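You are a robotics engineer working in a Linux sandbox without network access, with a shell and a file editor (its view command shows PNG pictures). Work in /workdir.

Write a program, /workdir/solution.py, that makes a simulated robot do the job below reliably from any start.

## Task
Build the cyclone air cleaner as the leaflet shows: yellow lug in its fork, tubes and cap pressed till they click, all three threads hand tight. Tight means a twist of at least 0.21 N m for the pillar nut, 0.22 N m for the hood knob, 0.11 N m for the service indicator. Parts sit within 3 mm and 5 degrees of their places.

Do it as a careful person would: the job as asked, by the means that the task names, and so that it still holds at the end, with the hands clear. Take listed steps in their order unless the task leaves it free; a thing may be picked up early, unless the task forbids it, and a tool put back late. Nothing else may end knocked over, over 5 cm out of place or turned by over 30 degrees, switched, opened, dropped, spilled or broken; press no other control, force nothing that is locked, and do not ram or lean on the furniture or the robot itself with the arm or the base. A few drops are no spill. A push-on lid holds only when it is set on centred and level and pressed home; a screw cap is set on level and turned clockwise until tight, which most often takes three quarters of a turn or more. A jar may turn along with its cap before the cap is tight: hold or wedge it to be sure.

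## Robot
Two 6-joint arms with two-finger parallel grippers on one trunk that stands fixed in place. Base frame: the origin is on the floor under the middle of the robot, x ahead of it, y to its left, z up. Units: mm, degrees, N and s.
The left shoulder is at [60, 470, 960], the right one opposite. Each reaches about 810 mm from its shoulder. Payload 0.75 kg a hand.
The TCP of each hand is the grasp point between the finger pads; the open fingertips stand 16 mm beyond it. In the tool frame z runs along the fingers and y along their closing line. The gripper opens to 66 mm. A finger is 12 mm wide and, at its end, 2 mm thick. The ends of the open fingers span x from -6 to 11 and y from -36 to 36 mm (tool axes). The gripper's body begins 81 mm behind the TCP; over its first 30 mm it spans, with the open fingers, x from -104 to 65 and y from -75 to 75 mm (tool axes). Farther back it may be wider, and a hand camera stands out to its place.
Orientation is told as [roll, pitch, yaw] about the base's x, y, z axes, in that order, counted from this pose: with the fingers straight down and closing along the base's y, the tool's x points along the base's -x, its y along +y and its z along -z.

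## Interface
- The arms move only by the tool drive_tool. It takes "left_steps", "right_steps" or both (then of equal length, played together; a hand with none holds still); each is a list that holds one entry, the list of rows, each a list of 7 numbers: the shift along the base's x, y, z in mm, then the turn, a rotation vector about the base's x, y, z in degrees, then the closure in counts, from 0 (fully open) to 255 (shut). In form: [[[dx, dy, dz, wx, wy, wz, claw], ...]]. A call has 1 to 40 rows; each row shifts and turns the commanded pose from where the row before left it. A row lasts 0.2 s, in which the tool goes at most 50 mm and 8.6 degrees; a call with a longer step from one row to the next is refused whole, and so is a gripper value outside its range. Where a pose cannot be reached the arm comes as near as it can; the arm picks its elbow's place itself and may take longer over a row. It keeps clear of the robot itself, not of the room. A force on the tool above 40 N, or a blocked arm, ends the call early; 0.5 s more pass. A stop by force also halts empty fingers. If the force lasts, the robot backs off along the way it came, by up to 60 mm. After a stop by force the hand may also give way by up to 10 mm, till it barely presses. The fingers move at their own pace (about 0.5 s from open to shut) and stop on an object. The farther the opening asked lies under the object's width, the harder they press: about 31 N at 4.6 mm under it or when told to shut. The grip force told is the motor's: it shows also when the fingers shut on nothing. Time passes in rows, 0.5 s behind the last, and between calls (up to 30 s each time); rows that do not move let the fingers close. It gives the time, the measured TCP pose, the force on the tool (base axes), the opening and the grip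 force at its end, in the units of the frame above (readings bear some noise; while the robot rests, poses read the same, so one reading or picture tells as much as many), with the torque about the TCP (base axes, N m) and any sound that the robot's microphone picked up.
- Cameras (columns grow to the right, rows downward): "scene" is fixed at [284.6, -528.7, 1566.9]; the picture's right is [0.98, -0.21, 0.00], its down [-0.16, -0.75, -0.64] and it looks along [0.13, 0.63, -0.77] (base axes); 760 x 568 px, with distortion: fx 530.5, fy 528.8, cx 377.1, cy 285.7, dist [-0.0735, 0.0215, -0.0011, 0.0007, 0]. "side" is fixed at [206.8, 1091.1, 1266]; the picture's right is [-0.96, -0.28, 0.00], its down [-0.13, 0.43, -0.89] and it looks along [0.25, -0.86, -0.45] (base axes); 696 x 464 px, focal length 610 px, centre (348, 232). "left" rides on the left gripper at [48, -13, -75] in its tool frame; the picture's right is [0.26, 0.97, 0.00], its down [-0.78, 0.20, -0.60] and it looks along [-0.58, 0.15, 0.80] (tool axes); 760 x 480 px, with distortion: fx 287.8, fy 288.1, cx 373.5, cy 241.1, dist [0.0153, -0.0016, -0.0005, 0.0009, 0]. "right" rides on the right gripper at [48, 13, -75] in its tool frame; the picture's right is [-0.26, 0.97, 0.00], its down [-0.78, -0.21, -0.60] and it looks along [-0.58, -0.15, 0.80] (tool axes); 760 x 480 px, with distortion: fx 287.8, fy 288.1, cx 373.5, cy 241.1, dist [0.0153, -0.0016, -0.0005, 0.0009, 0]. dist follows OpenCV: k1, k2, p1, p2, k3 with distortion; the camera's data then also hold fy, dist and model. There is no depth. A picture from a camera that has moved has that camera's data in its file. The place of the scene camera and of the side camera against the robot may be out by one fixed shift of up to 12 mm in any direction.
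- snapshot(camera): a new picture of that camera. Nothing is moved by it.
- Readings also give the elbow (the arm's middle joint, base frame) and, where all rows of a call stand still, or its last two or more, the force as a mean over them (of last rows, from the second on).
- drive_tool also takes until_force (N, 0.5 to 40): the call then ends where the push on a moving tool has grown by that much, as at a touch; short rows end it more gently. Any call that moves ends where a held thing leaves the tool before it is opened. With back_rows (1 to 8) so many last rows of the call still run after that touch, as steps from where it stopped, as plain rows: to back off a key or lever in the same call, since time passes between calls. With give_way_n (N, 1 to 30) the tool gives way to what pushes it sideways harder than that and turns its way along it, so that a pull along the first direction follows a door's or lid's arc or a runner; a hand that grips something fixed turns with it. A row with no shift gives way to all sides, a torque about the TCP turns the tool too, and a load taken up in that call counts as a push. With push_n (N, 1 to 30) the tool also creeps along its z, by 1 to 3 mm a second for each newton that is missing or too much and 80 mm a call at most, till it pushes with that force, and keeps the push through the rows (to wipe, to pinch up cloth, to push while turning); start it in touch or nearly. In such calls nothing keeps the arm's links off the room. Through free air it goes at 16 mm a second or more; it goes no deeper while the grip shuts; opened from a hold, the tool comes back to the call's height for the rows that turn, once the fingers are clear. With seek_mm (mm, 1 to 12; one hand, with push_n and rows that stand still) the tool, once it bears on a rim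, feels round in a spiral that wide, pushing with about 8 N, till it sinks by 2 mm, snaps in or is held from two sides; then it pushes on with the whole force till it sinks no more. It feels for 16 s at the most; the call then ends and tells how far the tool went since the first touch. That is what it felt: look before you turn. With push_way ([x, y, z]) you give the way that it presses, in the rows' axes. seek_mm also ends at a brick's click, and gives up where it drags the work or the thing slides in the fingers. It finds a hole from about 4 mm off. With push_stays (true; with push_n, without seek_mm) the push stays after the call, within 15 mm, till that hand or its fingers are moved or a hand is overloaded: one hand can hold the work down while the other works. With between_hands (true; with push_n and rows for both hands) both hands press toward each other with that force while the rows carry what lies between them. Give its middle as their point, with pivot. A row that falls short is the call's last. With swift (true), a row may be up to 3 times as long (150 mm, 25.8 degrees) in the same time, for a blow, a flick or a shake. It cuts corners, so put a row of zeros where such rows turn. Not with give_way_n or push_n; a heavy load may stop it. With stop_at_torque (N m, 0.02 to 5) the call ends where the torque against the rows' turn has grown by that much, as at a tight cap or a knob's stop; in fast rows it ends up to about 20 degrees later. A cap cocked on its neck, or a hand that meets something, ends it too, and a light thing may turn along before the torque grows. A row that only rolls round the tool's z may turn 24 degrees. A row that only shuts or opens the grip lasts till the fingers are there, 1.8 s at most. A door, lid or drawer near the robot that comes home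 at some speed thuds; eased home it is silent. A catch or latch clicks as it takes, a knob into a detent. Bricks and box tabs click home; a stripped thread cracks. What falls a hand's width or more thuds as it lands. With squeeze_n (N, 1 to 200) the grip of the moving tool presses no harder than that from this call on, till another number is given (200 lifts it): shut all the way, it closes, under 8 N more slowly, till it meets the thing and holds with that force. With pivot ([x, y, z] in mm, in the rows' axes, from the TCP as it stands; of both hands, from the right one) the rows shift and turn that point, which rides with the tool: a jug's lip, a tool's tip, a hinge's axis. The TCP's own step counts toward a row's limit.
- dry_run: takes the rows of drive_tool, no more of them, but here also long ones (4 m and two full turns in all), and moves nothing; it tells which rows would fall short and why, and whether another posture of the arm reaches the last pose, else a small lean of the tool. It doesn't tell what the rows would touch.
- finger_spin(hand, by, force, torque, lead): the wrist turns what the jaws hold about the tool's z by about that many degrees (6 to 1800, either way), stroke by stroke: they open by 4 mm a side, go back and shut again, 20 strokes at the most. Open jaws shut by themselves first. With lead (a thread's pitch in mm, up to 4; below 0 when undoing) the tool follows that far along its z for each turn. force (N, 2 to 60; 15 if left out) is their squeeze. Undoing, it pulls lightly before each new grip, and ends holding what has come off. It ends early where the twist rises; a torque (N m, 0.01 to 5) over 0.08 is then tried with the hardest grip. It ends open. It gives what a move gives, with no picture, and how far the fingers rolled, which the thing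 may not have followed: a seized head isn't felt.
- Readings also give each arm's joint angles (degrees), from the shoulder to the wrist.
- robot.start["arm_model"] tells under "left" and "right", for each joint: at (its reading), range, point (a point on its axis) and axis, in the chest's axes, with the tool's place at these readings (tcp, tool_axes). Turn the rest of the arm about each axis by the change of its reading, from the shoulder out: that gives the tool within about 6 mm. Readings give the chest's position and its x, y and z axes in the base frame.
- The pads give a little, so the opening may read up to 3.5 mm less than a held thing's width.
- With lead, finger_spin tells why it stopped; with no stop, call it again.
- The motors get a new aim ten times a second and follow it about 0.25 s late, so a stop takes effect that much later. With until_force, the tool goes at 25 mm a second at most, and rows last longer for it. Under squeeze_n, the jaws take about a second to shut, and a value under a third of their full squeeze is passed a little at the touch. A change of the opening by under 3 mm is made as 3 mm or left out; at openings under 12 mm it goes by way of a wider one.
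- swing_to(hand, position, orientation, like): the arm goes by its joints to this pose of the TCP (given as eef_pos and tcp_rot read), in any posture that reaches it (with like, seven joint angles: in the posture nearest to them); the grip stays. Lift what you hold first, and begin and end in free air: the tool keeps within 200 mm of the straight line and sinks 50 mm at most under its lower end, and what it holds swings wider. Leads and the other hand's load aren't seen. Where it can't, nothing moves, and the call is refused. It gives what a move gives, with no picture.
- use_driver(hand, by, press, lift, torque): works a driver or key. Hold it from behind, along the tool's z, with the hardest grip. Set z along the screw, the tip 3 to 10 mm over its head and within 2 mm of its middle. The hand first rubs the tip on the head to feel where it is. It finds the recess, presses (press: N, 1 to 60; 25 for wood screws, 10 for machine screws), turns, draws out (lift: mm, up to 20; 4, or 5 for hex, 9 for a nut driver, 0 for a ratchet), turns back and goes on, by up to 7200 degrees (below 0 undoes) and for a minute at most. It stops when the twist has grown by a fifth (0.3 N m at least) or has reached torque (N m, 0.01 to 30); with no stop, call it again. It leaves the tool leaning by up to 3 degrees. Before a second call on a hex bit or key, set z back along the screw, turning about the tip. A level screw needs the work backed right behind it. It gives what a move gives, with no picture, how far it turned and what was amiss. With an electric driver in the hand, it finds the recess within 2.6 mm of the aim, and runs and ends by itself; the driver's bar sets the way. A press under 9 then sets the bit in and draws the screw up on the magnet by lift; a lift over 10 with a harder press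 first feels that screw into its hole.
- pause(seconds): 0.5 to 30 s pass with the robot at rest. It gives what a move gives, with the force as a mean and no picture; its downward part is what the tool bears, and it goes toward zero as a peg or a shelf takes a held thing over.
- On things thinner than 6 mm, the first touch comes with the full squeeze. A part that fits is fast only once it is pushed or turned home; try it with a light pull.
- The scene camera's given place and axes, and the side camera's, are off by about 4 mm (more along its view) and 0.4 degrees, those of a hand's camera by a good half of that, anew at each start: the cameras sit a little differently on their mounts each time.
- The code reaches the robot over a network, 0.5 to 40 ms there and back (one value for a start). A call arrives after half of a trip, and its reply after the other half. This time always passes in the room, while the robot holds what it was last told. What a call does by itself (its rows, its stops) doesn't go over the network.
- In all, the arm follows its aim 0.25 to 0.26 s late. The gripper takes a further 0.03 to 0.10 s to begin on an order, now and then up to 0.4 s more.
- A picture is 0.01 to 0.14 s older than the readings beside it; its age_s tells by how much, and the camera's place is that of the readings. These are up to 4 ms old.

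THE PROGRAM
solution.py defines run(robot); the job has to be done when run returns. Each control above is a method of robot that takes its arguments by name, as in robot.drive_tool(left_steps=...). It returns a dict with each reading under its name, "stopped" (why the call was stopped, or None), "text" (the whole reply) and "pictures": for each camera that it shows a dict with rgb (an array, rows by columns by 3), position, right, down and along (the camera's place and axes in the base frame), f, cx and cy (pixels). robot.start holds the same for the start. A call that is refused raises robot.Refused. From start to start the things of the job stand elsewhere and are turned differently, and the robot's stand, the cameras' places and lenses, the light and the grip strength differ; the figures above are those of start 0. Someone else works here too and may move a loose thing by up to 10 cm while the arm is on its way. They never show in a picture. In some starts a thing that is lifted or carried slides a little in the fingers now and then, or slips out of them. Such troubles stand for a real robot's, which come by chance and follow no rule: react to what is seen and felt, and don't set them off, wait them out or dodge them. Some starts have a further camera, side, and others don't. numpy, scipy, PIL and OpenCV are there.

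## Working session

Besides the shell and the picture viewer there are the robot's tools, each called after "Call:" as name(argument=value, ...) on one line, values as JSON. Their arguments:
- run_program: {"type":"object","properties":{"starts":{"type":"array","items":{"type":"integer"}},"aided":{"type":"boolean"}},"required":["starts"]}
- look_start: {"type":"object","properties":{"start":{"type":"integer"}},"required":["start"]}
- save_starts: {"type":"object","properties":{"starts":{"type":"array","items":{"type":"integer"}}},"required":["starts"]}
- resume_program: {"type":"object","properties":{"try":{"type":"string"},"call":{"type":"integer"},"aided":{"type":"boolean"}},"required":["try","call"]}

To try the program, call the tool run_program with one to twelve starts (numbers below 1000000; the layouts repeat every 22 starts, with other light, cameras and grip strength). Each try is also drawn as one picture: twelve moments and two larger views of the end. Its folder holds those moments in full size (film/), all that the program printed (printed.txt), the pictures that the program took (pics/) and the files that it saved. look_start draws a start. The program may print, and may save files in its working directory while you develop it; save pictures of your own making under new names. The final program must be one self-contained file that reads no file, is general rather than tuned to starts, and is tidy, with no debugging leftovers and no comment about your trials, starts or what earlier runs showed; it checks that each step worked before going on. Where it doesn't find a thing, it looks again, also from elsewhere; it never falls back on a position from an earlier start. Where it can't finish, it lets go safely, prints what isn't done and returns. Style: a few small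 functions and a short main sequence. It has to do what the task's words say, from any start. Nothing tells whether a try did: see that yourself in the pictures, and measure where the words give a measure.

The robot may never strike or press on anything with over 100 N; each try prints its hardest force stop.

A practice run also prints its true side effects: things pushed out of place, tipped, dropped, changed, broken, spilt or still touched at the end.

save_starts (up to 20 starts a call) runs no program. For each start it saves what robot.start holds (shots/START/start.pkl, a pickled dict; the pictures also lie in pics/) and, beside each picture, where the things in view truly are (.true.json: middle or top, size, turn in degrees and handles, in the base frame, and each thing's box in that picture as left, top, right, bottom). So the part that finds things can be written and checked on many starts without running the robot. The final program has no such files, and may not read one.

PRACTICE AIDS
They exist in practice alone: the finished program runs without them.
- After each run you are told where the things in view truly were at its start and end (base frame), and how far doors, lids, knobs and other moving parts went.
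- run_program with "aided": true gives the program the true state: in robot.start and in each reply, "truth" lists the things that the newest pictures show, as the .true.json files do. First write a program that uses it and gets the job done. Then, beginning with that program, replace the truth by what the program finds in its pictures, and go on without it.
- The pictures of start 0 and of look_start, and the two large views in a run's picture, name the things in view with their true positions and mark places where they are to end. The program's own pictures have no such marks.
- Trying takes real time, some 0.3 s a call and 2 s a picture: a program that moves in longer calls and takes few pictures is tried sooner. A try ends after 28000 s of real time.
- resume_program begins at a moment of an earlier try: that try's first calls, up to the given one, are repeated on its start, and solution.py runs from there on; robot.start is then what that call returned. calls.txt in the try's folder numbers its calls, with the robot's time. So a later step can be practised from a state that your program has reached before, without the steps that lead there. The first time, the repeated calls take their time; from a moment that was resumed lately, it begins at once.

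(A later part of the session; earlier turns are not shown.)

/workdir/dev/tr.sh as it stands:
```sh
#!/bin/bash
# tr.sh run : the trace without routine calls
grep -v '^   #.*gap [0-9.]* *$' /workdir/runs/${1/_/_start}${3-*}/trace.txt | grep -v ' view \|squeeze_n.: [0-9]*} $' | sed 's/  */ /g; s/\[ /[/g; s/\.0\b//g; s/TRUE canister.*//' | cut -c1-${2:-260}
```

Call:
run_program(starts=[15,16,18,20,7,9,10,21,23,25,33,36], aided=true)

```text
start 15: the program ran to its end; ended at 1640 s after 1389 calls; force stops 0; side effects: none; picture: runs/047_start15/film.png
truly, at the start (base frame, mm): cleaner canister middle [566.0, 105.0, 794.0], turned 172.0 degrees; safety element middle [423.0, 552.0, 769.0], turned 156.0 degrees; main element middle [387.0, 434.0, 782.0], turned -100.0 degrees; sealing washer middle [427.0, -249.0, 760.0], turned -105.0 degrees; cyclone head middle [581.0, 369.0, 786.0], turned 149.0 degrees; rain hood middle [587.0, -94.0, 758.0], turned -93.0 degrees; pillar nut middle [666.0, -241.0, 751.0], turned -138.0 degrees; hood knob middle [430.0, -350.0, 751.0], turned 148.0 degrees; service indicator middle [322.0, -100.0, 754.0], turned 173.0 degrees; transit cap middle [524.0, -361.0, 747.0], turned 141.0 degrees; swirl tube middle [331.0, 105.0, 752.0], turned -78.0 degrees; swirl tube middle [385.0, -92.0, 773.0], turned -90.0 degrees; swirl tube middle [608.0, -326.0, 752.0], turned -136.0 degrees; swirl tube middle [417.0, 244.0, 752.0], turned -50.0 degrees; swirl tube middle [318.0, -289.0, 752.0], turned -70.0 degrees; swirl tube middle [329.0, 34.0, 753.0], turned 31.0 degrees
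truly, at the end (base frame, mm): cleaner canister middle [398.0, 176.0, 794.0], turned 172.0 degrees; safety element middle [398.0, 174.0, 777.0], turned 107.0 degrees; main element middle [398.0, 174.0, 790.0], turned -130.0 degrees; sealing washer middle [397.0, 174.0, 834.0], turned 127.0 degrees; cyclone head middle [399.0, 178.0, 864.0], turned 172.0 degrees; rain hood middle [397.0, 173.0, 914.0], turned -152.0 degrees; pillar nut middle [398.0, 173.0, 890.0], turned -68.0 degrees; hood knob middle [398.0, 173.0, 943.0], turned -74.0 degrees; service indicator middle [510.0, 158.0, 799.0], turned -128.0 degrees; transit cap middle [289.0, 189.0, 798.0], turned -16.0 degrees; swirl tube middle [416.0, 129.0, 877.0], turned 45.0 degrees; swirl tube middle [369.0, 136.0, 877.0], turned 10.0 degrees; swirl tube middle [381.0, 216.0, 877.0], turned 124.0 degrees; swirl tube middle [352.0, 179.0, 877.0], turned -109.0 degrees; swirl tube middle [427.0, 210.0, 877.0], turned 86.0 degrees; swirl tube middle [445.0, 166.0, 877.0], turned 65.0 degrees
Trouble: the indicator slipped out of the fingers.
DONE

start 16: the program ran to its end; ended at 1522 s after 1247 calls; force stops 0; side effects: none; picture: runs/047_start16/film.png
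truly, at the start (base frame, mm): cleaner canister middle [621.0, 259.0, 794.0], turned 73.0 degrees; safety element middle [456.0, 319.0, 769.0], turned -27.0 degrees; main element middle [384.0, 678.0, 782.0], turned 115.0 degrees; sealing washer middle [425.0, -150.0, 760.0], turned -89.0 degrees; cyclone head middle [679.0, 624.0, 786.0], turned 21.0 degrees; rain hood middle [593.0, -18.0, 758.0], turned 173.0 degrees; pillar nut middle [625.0, -166.0, 751.0], turned -82.0 degrees; hood knob middle [366.0, -183.0, 769.0], turned 147.0 degrees; service indicator middle [475.0, -242.0, 754.0], turned 71.0 degrees; transit cap middle [550.0, -155.0, 747.0], turned -90.0 degrees; swirl tube middle [418.0, 171.0, 752.0], turned -92.0 degrees; swirl tube middle [335.0, 112.0, 752.0], turned 25.0 degrees; swirl tube middle [570.0, -212.0, 752.0], turned -155.0 degrees; swirl tube middle [396.0, 246.0, 752.0], turned 89.0 degrees; swirl tube middle [363.0, 321.0, 752.0], turned -137.0 degrees; swirl tube middle [622.0, -225.0, 752.0], turned -108.0 degrees
truly, at the end (base frame, mm): cleaner canister middle [538.0, 315.0, 794.0], turned 72.0 degrees; safety element middle [535.0, 316.0, 777.0], turned -24.0 degrees; main element middle [536.0, 316.0, 790.0], turned 67.0 degrees; sealing washer middle [535.0, 316.0, 834.0], turned 60.0 degrees; cyclone head middle [541.0, 314.0, 864.0], turned 72.0 degrees; rain hood middle [536.0, 316.0, 914.0], turned -74.0 degrees; pillar nut middle [535.0, 316.0, 890.0], turned 63.0 degrees; hood knob middle [535.0, 316.0, 943.0], turned 11.0 degrees; service indicator middle [501.0, 208.0, 799.0], turned -129.0 degrees; transit cap middle [569.0, 421.0, 798.0], turned -136.0 degrees; swirl tube middle [490.0, 306.0, 877.0],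 turned -123.0 degrees; swirl tube middle [551.0, 360.0, 877.0], turned 105.0 degrees; swirl tube middle [567.0, 281.0, 877.0], turned -116.0 degrees; swirl tube middle [505.0, 351.0, 877.0], turned 152.0 degrees; swirl tube middle [521.0, 271.0, 877.0], turned -135.0 degrees; swirl tube middle [582.0, 325.0, 877.0], turned -23.0 degrees
DONE

start 18: the program ran to its end; ended at 2752 s after 2367 calls; force stops 5, the hardest at 48 N; side effects: cy tube is still touched; picture: runs/047_start18/film.png
truly, at the start (base frame, mm): cleaner canister middle [604.0, 131.0, 794.0], turned 76.0 degrees; safety element middle [386.0, 254.0, 769.0], turned 74.0 degrees; main element middle [431.0, 470.0, 782.0], turned 94.0 degrees; sealing washer middle [434.0, -307.0, 760.0], turned -92.0 degrees; cyclone head middle [603.0, 413.0, 786.0], turned -101.0 degrees; rain hood middle [612.0, -177.0, 758.0], turned -88.0 degrees; pillar nut middle [559.0, -368.0, 751.0], turned -170.0 degrees; hood knob middle [623.0, -309.0, 751.0], turned 138.0 degrees; service indicator middle [367.0, -44.0, 754.0], turned 75.0 degrees; transit cap middle [577.0, -306.0, 747.0], turned 11.0 degrees; swirl tube middle [349.0, 70.0, 752.0], turned -159.0 degrees; swirl tube middle [392.0, -386.0, 752.0], turned -152.0 degrees; swirl tube middle [368.0, 142.0, 752.0], turned 56.0 degrees; swirl tube middle [422.0, 108.0, 752.0], turned 102.0 degrees; swirl tube middle [330.0, -239.0, 753.0], turned 168.0 degrees; swirl tube middle [456.0, -389.0, 753.0], turned 3.0 degrees
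truly, at the end (base frame, mm): cleaner canister middle [502.0, 185.0, 794.0], turned 63.0 degrees; safety element middle [499.0, 186.0, 777.0], turned 66.0 degrees; main element middle [500.0, 186.0, 790.0], turned 61.0 degrees; sealing washer middle [498.0, 186.0, 834.0], turned 5.0 degrees; cyclone head middle [505.0, 184.0, 864.0], turned 63.0 degrees; rain hood middle [612.0, -177.0, 758.0], turned -88.0 degrees; pillar nut middle [499.0, 186.0, 890.0], turned -151.0 degrees; hood knob middle [623.0, -309.0, 751.0], turned 138.0 degrees; service indicator middle [448.0, 86.0, 799.0], turned 20.0 degrees; transit cap middle [549.0, 284.0, 798.0], turned 147.0 degrees; swirl tube middle [521.0, 228.0, 877.0], turned 90.0 degrees; swirl tube middle [526.0, 146.0, 877.0], turned 66.0 degrees; swirl tube middle [474.0, 225.0, 877.0], turned -134.0 degrees; swirl tube middle [453.0, 183.0, 877.0], turned -121.0 degrees; swirl tube middle [479.0, 144.0, 877.0], turned -140.0 degrees; swirl tube middle [531.0, 182.0, 906.0], turned 35.0 degrees
Trouble: the indicator slipped out of the fingers.
Trouble: the tube does not go in.
Trouble: the tube does not go in.
Trouble: the tube does not go in.
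Trouble: the tube does not go in.
Trouble: the tube does not go in.
Trouble: there is no room to put the tube down.
Trouble: there is no room to put the tube down.
NOT DONE tube
GAVE UP

start 20: the program ran to its end; ended at 1533 s after 1320 calls; force stops 0; side effects: none; picture: runs/047_start20/film.png
truly, at the start (base frame, mm): cleaner canister middle [528.0, 198.0, 794.0], turned -91.0 degrees; safety element middle [421.0, 389.0, 769.0], turned -99.0 degrees; main element middle [345.0, 563.0, 782.0], turned 130.0 degrees; sealing washer middle [333.0, -150.0, 768.0], turned -90.0 degrees; cyclone head middle [533.0, 568.0, 786.0], turned -151.0 degrees; rain hood middle [565.0, -65.0, 758.0], turned -90.0 degrees; pillar nut middle [348.0, 82.0, 751.0], turned -20.0 degrees; hood knob middle [276.0, 23.0, 751.0], turned 135.0 degrees; service indicator middle [267.0, -175.0, 754.0], turned 92.0 degrees; transit cap middle [481.0, -263.0, 747.0], turned 177.0 degrees; swirl tube middle [369.0, -273.0, 752.0], turned 81.0 degrees; swirl tube middle [450.0, 17.0, 752.0], turned 180.0 degrees; swirl tube middle [399.0, -153.0, 773.0], turned -117.0 degrees; swirl tube middle [582.0, -199.0, 752.0], turned 30.0 degrees; swirl tube middle [455.0, -62.0, 752.0], turned -14.0 degrees; swirl tube middle [314.0, 214.0, 753.0], turned 131.0 degrees
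truly, at the end (base frame, mm): cleaner canister middle [477.0, 238.0, 794.0], turned -90.0 degrees; safety element middle [481.0, 238.0, 777.0], turned -120.0 degrees; main element middle [481.0, 237.0, 790.0], turned 82.0 degrees; sealing washer middle [481.0, 238.0, 834.0], turned -111.0 degrees; cyclone head middle [475.0, 239.0, 864.0], turned -90.0 degrees; rain hood middle [480.0, 238.0, 914.0], turned -89.0 degrees; pillar nut middle [480.0, 238.0, 890.0], turned -122.0 degrees; hood knob middle [480.0, 238.0, 943.0], turned -132.0 degrees; service indicator middle [480.0, 351.0, 799.0], turned 41.0 degrees; transit cap middle [481.0, 128.0, 798.0], turned 174.0 degrees; swirl tube middle [439.0, 262.0, 877.0], turned -117.0 degrees; swirl tube middle [480.0, 286.0, 877.0], turned 123.0 degrees; swirl tube middle [521.0, 216.0, 877.0], turned 178.0 degrees; swirl tube middle [439.0, 215.0, 877.0], turned -122.0 degrees; swirl tube middle [520.0, 263.0, 877.0], turned 100.0 degrees; swirl tube middle [480.0, 192.0, 877.0], turned -98.0 degrees
DONE

start 7: the program ran to its end; ended at 1898 s after 1608 calls; force stops 0; side effects: none; picture: runs/047_start7/film.png
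truly, at the start (base frame, mm): cleaner canister middle [603.0, 150.0, 794.0], turned 113.0 degrees; safety element middle [419.0, 259.0, 769.0], turned -1.0 degrees; main element middle [443.0, 522.0, 782.0], turned 164.0 degrees; sealing washer middle [400.0, -218.0, 760.0], turned -76.0 degrees; cyclone head middle [641.0, 436.0, 786.0], turned 84.0 degrees; rain hood middle [585.0, -112.0, 758.0], turned -93.0 degrees; pillar nut middle [346.0, 36.0, 751.0], turned 74.0 degrees; hood knob middle [328.0, -198.0, 751.0], turned -22.0 degrees; service indicator middle [329.0, -63.0, 754.0], turned -174.0 degrees; transit cap middle [628.0, -266.0, 747.0], turned -94.0 degrees; swirl tube middle [306.0, -317.0, 752.0], turned -151.0 degrees; swirl tube middle [457.0, -319.0, 752.0], turned -20.0 degrees; swirl tube middle [387.0, 190.0, 752.0], turned 77.0 degrees; swirl tube middle [522.0, -257.0, 752.0], turned -40.0 degrees; swirl tube middle [397.0, -318.0, 753.0], turned -130.0 degrees; swirl tube middle [580.0, -336.0, 753.0], turned -160.0 degrees
truly, at the end (base frame, mm): cleaner canister middle [474.0, 249.0, 794.0], turned 107.0 degrees; safety element middle [471.0, 248.0, 777.0], turned -8.0 degrees; main element middle [471.0, 247.0, 790.0], turned 126.0 degrees; sealing washer middle [472.0, 248.0, 834.0], turned 38.0 degrees; cyclone head middle [477.0, 249.0, 864.0], turned 107.0 degrees; rain hood middle [471.0, 247.0, 914.0], turned -50.0 degrees; pillar nut middle [471.0, 248.0, 890.0], turned 64.0 degrees; hood knob middle [471.0, 248.0, 943.0], turned 1.0 degrees; service indicator middle [504.0, 140.0, 799.0], turned -58.0 degrees; transit cap middle [439.0, 353.0, 798.0], turned -47.0 degrees; swirl tube middle [426.0, 258.0, 877.0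], turned 14.0 degrees; swirl tube middle [518.0, 237.0, 877.0], turned 79.0 degrees; swirl tube middle [458.0, 292.0, 877.0], turned 82.0 degrees; swirl tube middle [486.0, 202.0, 877.0], turned -80.0 degrees; swirl tube middle [440.0, 213.0, 877.0], turned -135.0 degrees; swirl tube middle [504.0, 282.0, 877.0], turned 90.0 degrees
Trouble: the knob is not screwed down.
Trouble: the knob is not screwed down.
Trouble: the knob is not screwed down.
DONE

start 9: the program ran to its end; ended at 1564 s after 1311 calls; force stops 0; side effects: none; picture: runs/047_start9/film.png
truly, at the start (base frame, mm): cleaner canister middle [538.0, 310.0, 794.0], turned -168.0 degrees; safety element middle [411.0, 137.0, 769.0], turned 80.0 degrees; main element middle [294.0, 361.0, 782.0], turned 107.0 degrees; sealing washer middle [333.0, -150.0, 768.0], turned -90.0 degrees; cyclone head middle [574.0, 553.0, 786.0], turned -7.0 degrees; rain hood middle [565.0, -65.0, 758.0], turned -90.0 degrees; pillar nut middle [449.0, -212.0, 750.0], turned 154.0 degrees; hood knob middle [487.0, -274.0, 751.0], turned 57.0 degrees; service indicator middle [365.0, -279.0, 754.0], turned -98.0 degrees; transit cap middle [562.0, -280.0, 747.0], turned 164.0 degrees; swirl tube middle [298.0, 196.0, 752.0], turned -48.0 degrees; swirl tube middle [600.0, 106.0, 752.0], turned 7.0 degrees; swirl tube middle [269.0, -81.0, 752.0], turned -3.0 degrees; swirl tube middle [268.0, -6.0, 752.0], turned 111.0 degrees; swirl tube middle [300.0, 60.0, 753.0], turned 92.0 degrees; swirl tube middle [434.0, 64.0, 753.0], turned -140.0 degrees
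truly, at the end (base frame, mm): cleaner canister middle [496.0, 346.0, 794.0], turned -166.0 degrees; safety element middle [497.0, 344.0, 777.0], turned 90.0 degrees; main element middle [497.0, 344.0, 790.0], turned 118.0 degrees; sealing washer middle [496.0, 344.0, 834.0], turned -99.0 degrees; cyclone head middle [496.0, 349.0, 864.0], turned -166.0 degrees; rain hood middle [497.0, 343.0, 914.0], turned -83.0 degrees; pillar nut middle [497.0, 344.0, 890.0], turned 6.0 degrees; hood knob middle [497.0, 344.0, 943.0], turned 58.0 degrees; service indicator middle [606.0, 370.0, 799.0], turned -98.0 degrees; transit cap middle [390.0, 317.0, 798.0], turned 90.0 degrees; swirl tube middle [452.0, 332.0, 877.0], turned -94.0 degrees; swirl tube middle [543.0, 355.0, 877.0], turned 96.0 degrees; swirl tube middle [465.0, 378.0, 877.0], turned 148.0 degrees; swirl tube middle [530.0, 310.0, 877.0], turned -55.0 degrees; swirl tube middle [485.0, 299.0, 877.0], turned -74.0 degrees; swirl tube middle [510.0, 389.0, 877.0], turned 61.0 degrees
Trouble: the washer slipped out of the fingers.
DONE

start 10: the program ran to its end; ended at 1885 s after 1533 calls; force stops 0; side effects: none; picture: runs/047_start10/film.png
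truly, at the start (base frame, mm): cleaner canister middle [586.0, 238.0, 794.0], turned -174.0 degrees; safety element middle [374.0, 327.0, 769.0], turned -119.0 degrees; main element middle [397.0, 464.0, 782.0], turned -18.0 degrees; sealing washer middle [396.0, -191.0, 760.0], turned -79.0 degrees; cyclone head middle [612.0, 484.0, 786.0], turned -163.0 degrees; rain hood middle [623.0, 23.0, 758.0], turned -66.0 degrees; pillar nut middle [399.0, 142.0, 751.0], turned 119.0 degrees; hood knob middle [411.0, -20.0, 769.0], turned 117.0 degrees; service indicator middle [330.0, -246.0, 754.0], turned 92.0 degrees; transit cap middle [642.0, -147.0, 747.0], turned -171.0 degrees; swirl tube middle [324.0, -40.0, 752.0], turned -143.0 degrees; swirl tube middle [311.0, 44.0, 752.0], turned -175.0 degrees; swirl tube middle [426.0, 74.0, 752.0], turned -16.0 degrees; swirl tube middle [503.0, -313.0, 752.0], turned -75.0 degrees; swirl tube middle [370.0, 195.0, 752.0], turned 162.0 degrees; swirl tube middle [379.0, -279.0, 753.0], turned -163.0 degrees
truly, at the end (base frame, mm): cleaner canister middle [456.0, 272.0, 794.0], turned 179.0 degrees; safety element middle [455.0, 269.0, 777.0], turned -134.0 degrees; main element middle [455.0, 268.0, 790.0], turned -52.0 degrees; sealing washer middle [455.0, 270.0, 834.0], turned -91.0 degrees; cyclone head middle [456.0, 274.0, 864.0], turned 179.0 degrees; rain hood middle [456.0, 269.0, 914.0], turned 0.0 degrees; pillar nut middle [455.0, 269.0, 890.0], turned -59.0 degrees; hood knob middle [455.0, 269.0, 943.0], turned -116.0 degrees; service indicator middle [568.0, 267.0, 799.0], turned 95.0 degrees; transit cap middle [345.0, 271.0, 798.0], turned -112.0 degrees; swirl tube middle [503.0, 268.0, 877.0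], turned 82.0 degrees; swirl tube middle [478.0, 227.0, 877.0], turned 156.0 degrees; swirl tube middle [431.0, 228.0, 877.0], turned -99.0 degrees; swirl tube middle [433.0, 310.0, 877.0], turned 133.0 degrees; swirl tube middle [409.0, 270.0, 877.0], turned -111.0 degrees; swirl tube middle [480.0, 309.0, 877.0], turned 91.0 degrees
DONE

start 21: the program ran to its end; ended at 1599 s after 1310 calls; force stops 0; side effects: none; picture: runs/047_start21/film.png
truly, at the start (base frame, mm): cleaner canister middle [537.0, 200.0, 794.0], turned -90.0 degrees; safety element middle [406.0, 331.0, 769.0], turned -144.0 degrees; main element middle [395.0, 472.0, 782.0], turned -31.0 degrees; sealing washer middle [397.0, -183.0, 760.0], turned -120.0 degrees; cyclone head middle [573.0, 490.0, 786.0], turned 105.0 degrees; rain hood middle [604.0, -69.0, 758.0], turned -91.0 degrees; pillar nut middle [514.0, -283.0, 751.0], turned -8.0 degrees; hood knob middle [453.0, -186.0, 769.0], turned 9.0 degrees; service indicator middle [318.0, -37.0, 754.0], turned 101.0 degrees; transit cap middle [582.0, -204.0, 747.0], turned -74.0 degrees; swirl tube middle [333.0, 102.0, 752.0], turned 85.0 degrees; swirl tube middle [447.0, -301.0, 752.0], turned 93.0 degrees; swirl tube middle [331.0, -272.0, 752.0], turned -155.0 degrees; swirl tube middle [684.0, 96.0, 752.0], turned 113.0 degrees; swirl tube middle [320.0, 188.0, 752.0], turned -137.0 degrees; swirl tube middle [419.0, 146.0, 753.0], turned 170.0 degrees
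truly, at the end (base frame, mm): cleaner canister middle [484.0, 242.0, 794.0], turned -87.0 degrees; safety element middle [487.0, 242.0, 777.0], turned -152.0 degrees; main element middle [488.0, 242.0, 790.0], turned -57.0 degrees; sealing washer middle [487.0, 241.0, 834.0], turned 154.0 degrees; cyclone head middle [482.0, 242.0, 864.0], turned -87.0 degrees; rain hood middle [487.0, 242.0, 914.0], turned -119.0 degrees; pillar nut middle [487.0, 242.0, 890.0], turned -141.0 degrees; hood knob middle [487.0, 242.0, 943.0], turned 122.0 degrees; service indicator middle [482.0, 355.0, 799.0], turned 2.0 degrees; transit cap middle [492.0, 132.0, 798.0], turned -159.0 degrees; swirl tube middle [529.0, 221.0, 877.0], turned 86.0 degrees; swirl tube middle [448.0, 216.0, 877.0], turned 10.0 degrees; swirl tube middle [445.0, 263.0, 877.0], turned -125.0 degrees; swirl tube middle [490.0, 195.0, 877.0], turned -7.0 degrees; swirl tube middle [485.0, 289.0, 877.0], turned 90.0 degrees; swirl tube middle [527.0, 268.0, 877.0], turned 96.0 degrees
DONE

start 23: the program ran to its end; ended at 1773 s after 1516 calls; force stops 0; side effects: none; picture: runs/047_start23/film.png
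truly, at the start (base frame, mm): cleaner canister middle [533.0, 202.0, 794.0], turned -91.0 degrees; safety element middle [373.0, 519.0, 769.0], turned -161.0 degrees; main element middle [372.0, 235.0, 782.0], turned 96.0 degrees; sealing washer middle [423.0, -190.0, 760.0], turned -67.0 degrees; cyclone head middle [639.0, 549.0, 786.0], turned -129.0 degrees; rain hood middle [615.0, -65.0, 758.0], turned -90.0 degrees; pillar nut middle [419.0, 118.0, 752.0], turned -92.0 degrees; hood knob middle [522.0, -271.0, 751.0], turned 170.0 degrees; service indicator middle [319.0, 38.0, 754.0], turned 4.0 degrees; transit cap middle [641.0, -218.0, 747.0], turned -35.0 degrees; swirl tube middle [322.0, -82.0, 752.0], turned -177.0 degrees; swirl tube middle [501.0, -37.0, 753.0], turned 158.0 degrees; swirl tube middle [320.0, -10.0, 752.0], turned -135.0 degrees; swirl tube middle [645.0, 92.0, 753.0], turned -59.0 degrees; swirl tube middle [432.0, -297.0, 753.0], turned 130.0 degrees; swirl tube middle [333.0, -274.0, 753.0], turned 75.0 degrees
truly, at the end (base frame, mm): cleaner canister middle [502.0, 338.0, 794.0], turned -93.0 degrees; safety element middle [505.0, 337.0, 777.0], turned 178.0 degrees; main element middle [506.0, 337.0, 790.0], turned 115.0 degrees; sealing washer middle [505.0, 337.0, 834.0], turned 120.0 degrees; cyclone head middle [501.0, 338.0, 864.0], turned -93.0 degrees; rain hood middle [506.0, 337.0, 914.0], turned 37.0 degrees; pillar nut middle [505.0, 337.0, 890.0], turned 65.0 degrees; hood knob middle [505.0, 337.0, 943.0], turned -95.0 degrees; service indicator middle [511.0, 450.0, 799.0], turned -118.0 degrees; transit cap middle [500.0, 227.0, 798.0], turned 42.0 degrees; swirl tube middle [545.0, 312.0, 877.0],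 turned 80.0 degrees; swirl tube middle [547.0, 359.0, 877.0], turned 100.0 degrees; swirl tube middle [503.0, 291.0, 877.0], turned -108.0 degrees; swirl tube middle [508.0, 384.0, 877.0], turned 121.0 degrees; swirl tube middle [464.0, 316.0, 877.0], turned -164.0 degrees; swirl tube middle [466.0, 363.0, 877.0], turned -169.0 degrees
Trouble: the tube does not go in.
DONE

start 25: the program ran to its end; ended at 3217 s after 1719 calls; force stops 0; side effects: none; picture: runs/047_start25/film.png
truly, at the start (base frame, mm): cleaner canister middle [621.0, 195.0, 794.0], turned -88.0 degrees; safety element middle [453.0, 316.0, 769.0], turned -60.0 degrees; main element middle [441.0, 619.0, 782.0], turned 173.0 degrees; sealing washer middle [446.0, -90.0, 760.0], turned -74.0 degrees; cyclone head middle [636.0, 464.0, 786.0], turned 85.0 degrees; rain hood middle [665.0, -65.0, 758.0], turned -90.0 degrees; pillar nut middle [502.0, -293.0, 751.0], turned 2.0 degrees; hood knob middle [580.0, -301.0, 751.0], turned 72.0 degrees; service indicator middle [497.0, -153.0, 773.0], turned -13.0 degrees; transit cap middle [659.0, -220.0, 747.0], turned 31.0 degrees; swirl tube middle [374.0, 18.0, 752.0], turned -142.0 degrees; swirl tube middle [434.0, 189.0, 752.0], turned -104.0 degrees; swirl tube middle [422.0, 127.0, 752.0], turned 45.0 degrees; swirl tube middle [369.0, 86.0, 752.0], turned 67.0 degrees; swirl tube middle [582.0, -5.0, 752.0], turned -5.0 degrees; swirl tube middle [479.0, 134.0, 753.0], turned -114.0 degrees
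truly, at the end (base frame, mm): cleaner canister middle [504.0, 245.0, 794.0], turned -83.0 degrees; safety element middle [506.0, 246.0, 777.0], turned -68.0 degrees; main element middle [507.0, 245.0, 790.0], turned 133.0 degrees; sealing washer middle [507.0, 246.0, 834.0], turned -153.0 degrees; cyclone head middle [636.0, 464.0, 786.0], turned 85.0 degrees; rain hood middle [665.0, -65.0, 758.0], turned -90.0 degrees; pillar nut middle [483.0, -8.0, 811.0], turned -43.0 degrees; hood knob middle [580.0, -301.0, 751.0], turned 72.0 degrees; service indicator middle [493.0, 358.0, 799.0], turned -128.0 degrees; transit cap middle [520.0, 137.0, 798.0], turned -49.0 degrees; swirl tube middle [374.0, 18.0, 752.0], turned -142.0 degrees; swirl tube middle [542.0, 689.0, 752.0], turned 30.0 degrees; swirl tube middle [436.0, 447.0, 752.0], turned -169.0 degrees; swirl tube middle [369.0, 86.0, 752.0], turned 67.0 degrees; swirl tube middle [582.0, -5.0, 752.0], turned -5.0 degrees; swirl tube middle [504.0, 521.0, 752.0], turned 171.0 degrees
Trouble: the nut slipped out of the fingers.
Trouble: the nut can't be picked up.
Trouble: the nut can't be picked up.
Trouble: the nut can't be picked up.
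Trouble: the nut can't be picked up.
Trouble: the nut can't be picked up.
Trouble: the nut can't be picked up.
NOT DONE nut
GAVE UP

start 33: the program ran to its end; ended at 1872 s after 1604 calls; force stops 0; side effects: none; picture: runs/047_start33/film.png
truly, at the start (base frame, mm): cleaner canister middle [555.0, 144.0, 794.0], turned -121.0 degrees; safety element middle [364.0, 215.0, 769.0], turned 89.0 degrees; main element middle [348.0, 454.0, 782.0], turned 169.0 degrees; sealing washer middle [333.0, -200.0, 768.0], turned -90.0 degrees; cyclone head middle [549.0, 414.0, 786.0], turned 86.0 degrees; rain hood middle [565.0, -115.0, 758.0], turned -90.0 degrees; pillar nut middle [447.0, -184.0, 750.0], turned 38.0 degrees; hood knob middle [285.0, 70.0, 751.0], turned -101.0 degrees; service indicator middle [341.0, -341.0, 754.0], turned -152.0 degrees; transit cap middle [598.0, -265.0, 747.0], turned -104.0 degrees; swirl tube middle [514.0, -229.0, 752.0], turned 158.0 degrees; swirl tube middle [443.0, -345.0, 752.0], turned -19.0 degrees; swirl tube middle [284.0, 19.0, 752.0], turned 118.0 degrees; swirl tube middle [326.0, 134.0, 752.0], turned 102.0 degrees; swirl tube middle [395.0, -92.0, 773.0], turned -90.0 degrees; swirl tube middle [449.0, -68.0, 752.0], turned 171.0 degrees
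truly, at the end (base frame, mm): cleaner canister middle [461.0, 182.0, 794.0], turned -129.0 degrees; safety element middle [463.0, 180.0, 777.0], turned 91.0 degrees; main element middle [464.0, 180.0, 790.0], turned 119.0 degrees; cyclone head middle [460.0, 183.0, 864.0], turned -129.0 degrees; rain hood middle [463.0, 180.0, 914.0], turned -15.0 degrees; pillar nut middle [463.0, 180.0, 890.0], turned 21.0 degrees; hood knob middle [463.0, 180.0, 943.0], turned -12.0 degrees; service indicator middle [535.0, 268.0, 799.0], turned 50.0 degrees; transit cap middle [394.0, 95.0, 798.0], turned -12.0 degrees; swirl tube middle [447.0, 224.0, 877.0], turned 125.0 degrees; swirl tube middle [417.0, 187.0, 877.0], turned 30.0 degrees; swirl tube middle [510.0, 172.0, 877.0], turned -6.0 degrees; swirl tube middle [480.0, 136.0, 877.0], turned -151.0 degrees; swirl tube middle [434.0, 143.0, 877.0], turned -9.0 degrees; swirl tube middle [493.0, 216.0, 877.0], turned 77.0 degrees
Trouble: the tube does not go in.
DONE

start 36: the program ran to its end; ended at 1663 s after 1368 calls; force stops 0; side effects: none; picture: runs/047_start36/film.png
truly, at the start (base frame, mm): cleaner canister middle [435.0, 191.0, 794.0], turned -87.0 degrees; safety element middle [634.0, 119.0, 769.0], turned 54.0 degrees; main element middle [367.0, 515.0, 782.0], turned 18.0 degrees; sealing washer middle [388.0, -189.0, 760.0], turned -110.0 degrees; cyclone head middle [653.0, 384.0, 786.0], turned 102.0 degrees; rain hood middle [562.0, -204.0, 758.0], turned -88.0 degrees; pillar nut middle [598.0, -76.0, 751.0], turned -168.0 degrees; hood knob middle [485.0, -379.0, 751.0], turned -132.0 degrees; service indicator middle [283.0, -253.0, 759.0], turned 179.0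 degrees; transit cap middle [380.0, -425.0, 747.0], turned 17.0 degrees; swirl tube middle [558.0, -344.0, 752.0], turned 113.0 degrees; swirl tube middle [459.0, -152.0, 752.0], turned -3.0 degrees; swirl tube middle [258.0, -102.0, 752.0], turned -145.0 degrees; swirl tube middle [273.0, -22.0, 752.0], turned 125.0 degrees; swirl tube middle [266.0, 62.0, 753.0], turned -7.0 degrees; swirl tube middle [279.0, -303.0, 753.0], turned 144.0 degrees
truly, at the end (base frame, mm): cleaner canister middle [435.0, 196.0, 794.0], turned -88.0 degrees; safety element middle [438.0, 196.0, 777.0], turned 137.0 degrees; main element middle [439.0, 196.0, 790.0], turned -29.0 degrees; sealing washer middle [437.0, 196.0, 834.0], turned -105.0 degrees; cyclone head middle [433.0, 196.0, 864.0], turned -89.0 degrees; rain hood middle [439.0, 196.0, 914.0], turned -32.0 degrees; pillar nut middle [438.0, 196.0, 890.0], turned 97.0 degrees; hood knob middle [438.0, 196.0, 943.0], turned 61.0 degrees; service indicator middle [434.0, 309.0, 799.0], turned 5.0 degrees; transit cap middle [442.0, 86.0, 798.0], turned -18.0 degrees; swirl tube middle [398.0, 171.0, 877.0], turned -106.0 degrees; swirl tube middle [437.0, 243.0, 877.0], turned 36.0 degrees; swirl tube middle [479.0, 220.0, 877.0], turned 164.0 degrees; swirl tube middle [480.0, 173.0, 877.0], turned 63.0 degrees; swirl tube middle [440.0, 149.0, 877.0], turned -142.0 degrees; swirl tube middle [397.0, 218.0, 877.0], turned -104.0 degrees
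DONE
```

```bash
cd /workdir/dev; for r in 18 23 33; do echo "#### $r"; ./tr.sh 047_$r 200 | awk '/^FETCH/{buf=""} {buf=buf"\n"$0} /TROUBLE the tube does not/{print buf; exit}' | grep -v 'flip in' | awk '/in hand/{n++; if(n>2) next} {print}' | sed 's/lowered //' | cut -c1-190; done
```

```text
#### 18

FETCH tube [422.6 504.4 750.8] tilt 90.3 yaw -173.2 q 0.55 cost 14.9 lean 60
 flips 0.53 0.23 0.29
 hover q 0.53 [0.1 0.2 0.2] TRUE tube [427, 501, 752] yaw 90 tilt 90
 gap 24 grasp off [0.1 0.4 -0.9 -0. -0.1 -0.2]
in hand q 0.19 0.23 [1.7 0.1 0.2 -0. -0.2 0. ] [1.3 0.3 1.9 -0. -2.2 -0. ] tube [522.4 210.1 926.8] tilt 0.9 yaw -76 q 0.19 TRUE tube [525, 205, 928] yaw 81 tilt 3
 follow head q 0.30 [0.8 4.8 -0. ]
 [1.9 -2.2 10.6 -1.1 -0.1 0.5] wanted 2 [-1.4 2.1 9.2] 24
in hand q 0.08 0.11 [0.9 0. 0.1 0. -0.1 -0. ] [4. -0. -2.8 -0. 6.7 0. ] tube [523. 207.9 893. ] tilt 1.2 yaw -75.1 q 0.08 TRUE tube [525, 202, 895] yaw 82 tilt 3
 [0.5 -1.8 10. -0.9 0.4 0.3] wanted 5 [-2.7 2.3 8.3] 24
 [2.3 -0.8 9.8 -0.7 -0.1 0.6] wanted 4 [-0.8 -0.4 7.7] 24
 [2.3 -1.8 9.6 -0.9 -0.1 0.4] wanted 4 [-1.8 0.9 7.7] 24
 [1.6 -0.9 10. -1. 0. 0.6] wanted 4 [-0.2 2.4 8.9] 24
 [1.6 -1.9 10. -0.8 0. 0.5] wanted 4 [-4.1 2.5 8. ] 24
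 [1.7 -1.3 10.2 -1. 0.2 0.7] wanted 4 [-2.2 1.6 8.3] 24
 [1.3 -2.4 11.4 -1. -0.1 0.2] wanted 4 [-1.1 2. 8.3] 24
 [1.8 -0.8 10.7 -0.5 -0.4 0.1] wanted 5 [-3.2 2.1 8.9] 24
 [1.6 -0.7 10.3 -0.7 0.3 0.5] wanted 5 [-0.6 2. 8.5] 24
 [2.3 -1. 11.1 -0.9 -0.1 0.4] wanted 4 [-1.5 1. 8.7] 24
 [2.2 -1.9 10.1 -1. -0.5 0.3] wanted 1 [-1.6 0.8 11.3] 24
 [1.6 -1.2 4.4 -1. 0.2 0.7] wanted -4 [-2.4 0.6 9.7] 24
 [1.9 -1.4 10.6 -1. -0.1 0.5] wanted 2 [-2.2 0.9 9.7] 24
TROUBLE the tube does not go in
#### 23

FETCH tube [415.1 -43.2 770.2] tilt 90.1 yaw 60.2 q 0.48 cost 4.1 lean 38
 flips 0.69 0.38 0.39
 hover q 0.69 [-1. -3.7 -1.7] TRUE tube [416, -45, 770] yaw -90 tilt 90
 gap 24 grasp off [0.3 1.6 -0. -0.2 -0.1 -0.2]
in hand q 0.66 0.73 [0. 0.3 0. 0. 0.5 0. ] [3.8 0.3 3. 0. 6.7 0.1] tube [473. 360.7 925.1] tilt 7.1 yaw 27.1 q 0.73 TRUE tube [471, 362, 925] yaw -175 tilt 1
 follow head q 0.56 [0.6 -2.3 -0. ]
 [0.4 0.3 11.9 0.3 -0.1 -0.2] wanted 10 [-3.2 -0.1 8.7] 24
in hand q 0.72 0.71 [-0. 0.1 0. -0. 0. -0. ] [-0.1 0.1 0.1 -0. -0. -0. ] tube [470.9 357.8 896.4] tilt 0.5 yaw 26.3 q 0.72 TRUE tube [469, 359, 897] yaw -176 tilt 6
 [0.3 1.2 11.7 0.7 -0.2 -0.3] wanted 10 [-3.8 0.5 10.2] 24
 [1.4 -0. 11.8 0.5 -0.4 -0.2] wanted 10 [-3.8 1.1 9.1] 24
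 [1.8 -0.5 11.3 0.1 -0.5 -0.5] wanted 6 [-4.4 0.1 10.9] 24
 [0.4 1.2 11.7 0.4 -0.3 -0. ] wanted 9 [-5.2 0.5 11.6] 24
 [0.7 -0.2 11.3 0.3 -0.4 -0.3] wanted 6 [-4.3 0.1 10.7] 24
 [1.7 0.6 11.8 0.3 -0.7 -0.2] wanted 5 [-4.3 0.7 13.8] 24
 [2.1 0. 11.5 0.5 -0.6 -0.5] wanted 6 [-3.1 0.7 11.4] 24
 [1.3 0.8 10.1 0.4 -0.4 -0.1] wanted 6 [-2.7 1.4 10.7] 24
 [0.2 1.9 11.2 0.5 -0.2 0. ] wanted 8 [-3.3 1.2 9.8] 24
 [2.4 0.1 11.5 0.5 -0.8 -0.6] wanted 5 [-3.1 -0.8 11.1] 24
 [-0. 0.7 11.7 0.3 -0.1 -0.1] wanted 10 [-6.8 1.6 9.1] 24
 [2.7 0.4 12.1 0.4 -0.8 -0.3] wanted 6 [-7.1 0.8 14.4] 24
 [1.8 3.3 10.9 0.6 -0.7 -0. ] wanted 6 [-3.1 3.5 9.1] 24
TROUBLE the tube does not go in
#### 33

FETCH tube [627.7 528.2 754.1] tilt 90.1 yaw -89.7 q 0.39 cost 9.1 lean 38
 flips 0.62 0.30 0.30
 hover q 0.62 [0.1 -0. -0.4] TRUE tube [631, 523, 752] yaw 30 tilt 90
 gap 24 grasp off [1.5 -0.5 0.1 0. -0. 0. ]
in hand q 0.66 0.65 [0.3 0.1 -0.2 -0. 0.7 -0. ] [6.4 0.2 4.9 -0. 10.7 0.1] tube [488. 133.6 929.3] tilt 1.4 yaw 11.5 q 0.66 TRUE tube [489, 129, 927] yaw -146 tilt 1
 follow head q 0.55 [-0.3 -1.1 -0.3]
 [1.4 -1. 3.8 0.6 -0.4 -0.8] wanted -2 [-5.6 1.2 14.7] 24
in hand q 0.67 0.65 [0.2 0. -0.1 -0. 0.1 -0. ] [6.2 0.1 5.1 -0. 10.1 0. ] tube [487.9 133.1 888. ] tilt 0.8 yaw 10.5 q 0.67 TRUE tube [489, 129, 885] yaw -147 tilt 1
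 [2.1 -1.4 4.6 0.6 -0.6 -1.2] wanted -2 [-4. 0.3 13.2] 24
 [1.1 -0.5 3.5 0.3 -0.4 -0.6] wanted -1 [-3.8 2.9 9.2] 24
 [1.5 -1.8 5.5 0. -0.5 -0.6] wanted 2 [-2.1 0.2 8.6] 24
 [1.3 -0. 10.7 0.3 -0.6 -0.4] wanted 8 [-4. 3.1 10.7] 24
 [0.3 -0.7 4.1 0.4 -0.2 -0.8] wanted 1 [-4.5 2.2 7.8] 24
 [2.3 0.3 4.3 0.4 -0.6 -0.6] wanted -2 [0.7 -1.2 10.6] 24
 [0.9 -2.2 5.5 0.3 -0.6 -0.9] wanted 2 [-1.6 1. 7.8] 24
 [-0.5 -2. 6.7 0.1 -0.4 -0.6] wanted 4 [-1.5 -0.2 8.7] 24
 [-0.1 -1. 12.1 0.1 -0.3 -0.3] wanted 9 [-6.3 3.7 10.9] 24
 [2.6 -0.9 12. -0.2 -0.8 -0.6] wanted 6 [-0.5 -0.2 6.6] 24
 [0.8 -0. 12.7 0.3 -0.8 -0.7] wanted 6 [-4.3 2.6 13.4] 24
 [2. -2. 12.8 0.2 -0.8 -0.6] wanted 7 [-1.1 -0.1 8.5] 24
 [1.1 -0.6 12.8 0.1 -0.3 -0.1] wanted 11 [-3.4 0.9 7.1] 24
TROUBLE the tube does not go in
```

```bash
cd /workdir/dev; ./tr.sh 047_18 170 | sed -n '/STEP head/,$p' | grep 'STEP\|FETCH\|PARK\|SEATED\|TROUBLE\|stopped\|follow\|SEARCH' | head -64
```

```text
=== STEP head 830 cpu 196
FETCH head [604.1 415.1 784.2] tilt 0 yaw -100.9 q 0.59 cost 0.6 lean 0
 follow canister q 0.00 [0. 0. 0.]
 follow canister q 0.59 [0.1 0.1 -0.2]
SEATED? head [477.8 198.5 862.3] tilt 0.3 yaw 66.8 q 0.64 [1.2 0.3 -1.3 -0.2 0.3 -0.6] TRUE head [485, 193, 864] yaw 67 tilt 0
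=== STEP tube 892 cpu 199
FETCH tube [346.5 71.3 751.9] tilt 88.7 yaw -70.7 q 0.49 cost 3.7 lean 75
 follow head q 0.31 [-0.3 4.5 2.1]
 follow canister q 0.46 [0.6 0.6 0.1]
SEATED? tube [497.4 241.5 875.6] tilt 0.1 yaw 67 q 0.70 [1.3 0.2 -1.1 -0. 0.1 0. ] TRUE tube [499, 238, 877] yaw 90 tilt 0
=== STEP tube 930 cpu 200
FETCH tube [485.3 395.2 751.9] tilt 89.8 yaw -17.9 q 0.46 cost 4.8 lean 75
 follow head q 0.39 [-1.7 -1.4 -0.4]
 follow canister q 0.50 [-0.3 -0.7 0. ]
SEATED? tube [450.9 237. 876.1] tilt 0.1 yaw 67 q 0.67 [0.7 2. -0.5 -0.1 0.1 0. ] TRUE tube [453, 233, 877] yaw -130 tilt 0
=== STEP tube 965 cpu 202
FETCH tube [351.4 312.3 752.2] tilt 89.8 yaw -36.8 q 0.51 cost 8.3 lean 90
 follow head q 0.34 [-1.8 -0.6 0.1]
 follow canister q 0.39 [-2.2 9.3 -2.9]
SEATED? tube [429.2 205.8 876.5] tilt 0.1 yaw 64.1 q 0.65 [-0.6 1.7 -0.2 0. 0.1 -0. ] TRUE tube [431, 202, 877] yaw -121 tilt 0
=== STEP tube 1003 cpu 205
FETCH tube [329.3 -237.2 751.7] tilt 89.9 yaw -75.2 q 0.51 cost inf lean 0
PARK tube [329.3 -237.2 751.7] tilt 89.9 yaw -75.2 q 0.51 right cost 14.9 lean 90 skew 0 ends 1 [421.6 19.9 751.7] tilt 90
FETCH tube [402. 13. 752.9] tilt 90.5 yaw 108.4 q 0.51 cost 2.8 lean 52
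 follow head q 0.52 [-0.3 -1.6 -0.6]
 follow canister q 0.35 [0.5 0.7 0.5]
SEATED? tube [455.6 166. 875.9] tilt 0.1 yaw 63.9 q 0.69 [-0.1 0.8 -0.7 -0. 0.1 -0. ] TRUE tube [457, 163, 877] yaw -140 tilt 0
=== STEP tube 1060 cpu 210
FETCH tube [392. -383.5 751.8] tilt 90.3 yaw 103.8 q 0.56 cost inf lean 0
PARK tube [392. -383.5 751.8] tilt 90.3 yaw 103.8 q 0.56 right cost 11.7 lean 75 skew 0 ends 0 [423. 12. 751.7] tilt 90
FETCH tube [400.1 11.4 751.1] tilt 90 yaw -89.9 q 0.56 cost 9.7 lean 45
 follow head q 0.43 [1.2 1. 0.1]
 follow canister q 0.45 [-2. -1.3 0.1]
SEATED? tube [501.4 169.5 875.6] tilt 0.1 yaw 64.1 q 0.67 [0.6 1.2 -1. -0.1 0. 0. ] TRUE tube [503, 166, 877] yaw 66 tilt 0
=== STEP tube 1116 cpu 216
FETCH tube [456.4 -386.4 751.7] tilt 90 yaw 96.2 q 0.55 cost inf lean 0
PARK tube [456.4 -386.4 751.7] tilt 90 yaw 96.2 q 0.55 right cost 10.6 lean 75 skew 0 ends 0 [421.6 19.9 751.7] tilt 90
FETCH tube [399.9 12.6 752.6] tilt 90 yaw 89.6 q 0.55 cost 13.7 lean 45
PARK tube [399.9 12.6 752.6] tilt 90 yaw 89.6 q 0.55 left cost 9.9 lean 75 skew 0 ends 0 [401. 504. 751.7] tilt 90
FETCH tube [423.1 504.4 750.9] tilt 90 yaw 102.9 q 0.55 cost 14.9 lean 60
PARK tube [423.1 504.4 750.9] tilt 90 yaw 102.9 q 0.55 left cost 9.7 lean 75 skew 0 ends 0 [401. 504. 751.7] tilt 90
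FETCH tube [426.1 504.3 751.1] tilt 89.5 yaw 3 q 0.55 cost 14.9 lean 60
PARK tube [426.1 504.3 751.1] tilt 89.5 yaw 3 q 0.55 left cost 9.7 lean 75 skew 0 ends 0 [401. 504. 751.7] tilt 90
FETCH tube [423.6 504.3 751. ] tilt 90.2 yaw -159.9 q 0.55 cost 14.9 lean 60
PARK tube [423.6 504.3 751. ] tilt 90.2 yaw -159.9 q 0.55 left cost 9.7 lean 75 skew 0 ends 0 [401. 504. 751.7] tilt 90
FETCH tube [422.9 504.2 750.8] tilt 90.4 yaw -171.5 q 0.55 cost 14.9 lean 60
PARK tube [422.9 504.2 750.8] tilt 90.4 yaw -171.5 q 0.55 left cost 9.7 lean 75 skew 0 ends 0 [401. 504. 751.7] tilt 90
FETCH tube [422.6 504.4 750.8] tilt 90.3 yaw -173.2 q 0.55 cost 14.9 lean 60
 follow head q 0.30 [0.8 4.8 -0. ]
TROUBLE the tube does not go in
FETCH tube [424.5 504.1 750.9] tilt 89.7 yaw 7.7 q 0.55 cost 14.9 lean 60
PARK tube [424.5 504.1 750.9] tilt 89.7 yaw 7.7 q 0.55 left cost 9.7 lean 75 skew 0 ends 0 [401. 504. 751.7] tilt 90
FETCH tube [424.7 504.8 751. ] tilt 89.9 yaw 32.8 q 0.55 cost 14.9 lean 60
PARK tube [424.7 504.8 751. ] tilt 89.9 yaw 32.8 q 0.55 left cost 9.7 lean 75 skew 0 ends 0 [401. 504. 751.7] tilt 90
FETCH tube [424.3 504. 750.8] tilt 89.9 yaw -52.6 q 0.55 cost 14.9 lean 60
PARK tube [424.3 504. 750.8] tilt 89.9 yaw -52.6 q 0.55 left cost 9.7 lean 75 skew 0 ends 0 [401. 504. 751.7] tilt 90
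FETCH tube [422.1 504.1 750.7] tilt 90.4 yaw -170.1 q 0.55 cost 14.9 lean 60
PARK tube [422.1 504.1 750.7] tilt 90.4 yaw -170.1 q 0.55 left cost 9.7 lean 75 skew 0 ends 0 [401. 504. 751.7] tilt 90
FETCH tube [423.7 504.3 750.5] tilt 90.3 yaw 167.6 q 0.55 cost 14.9 lean 60
PARK tube [423.7 504.3 750.5] tilt 90.3 yaw 167.6 q 0.55 left cost 9.7 lean 75 skew 0 ends 0 [401. 504. 751.7] tilt 90
FETCH tube [424.6 503.4 751. ] tilt 90.1 yaw -131.8 q 0.55 cost 14.9 lean 60
PARK tube [424.6 503.4 751. ] tilt 90.1 yaw -131.8 q 0.55 left cost 9.7 lean 75 skew 0 ends 0 [401. 504. 751.7] tilt 90
FETCH tube [424. 503.7 751.1] tilt 90 yaw 73.8 q 0.55 cost 14.9 lean 60
 follow head q 0.29 [1.7 4.6 -0. ]
```

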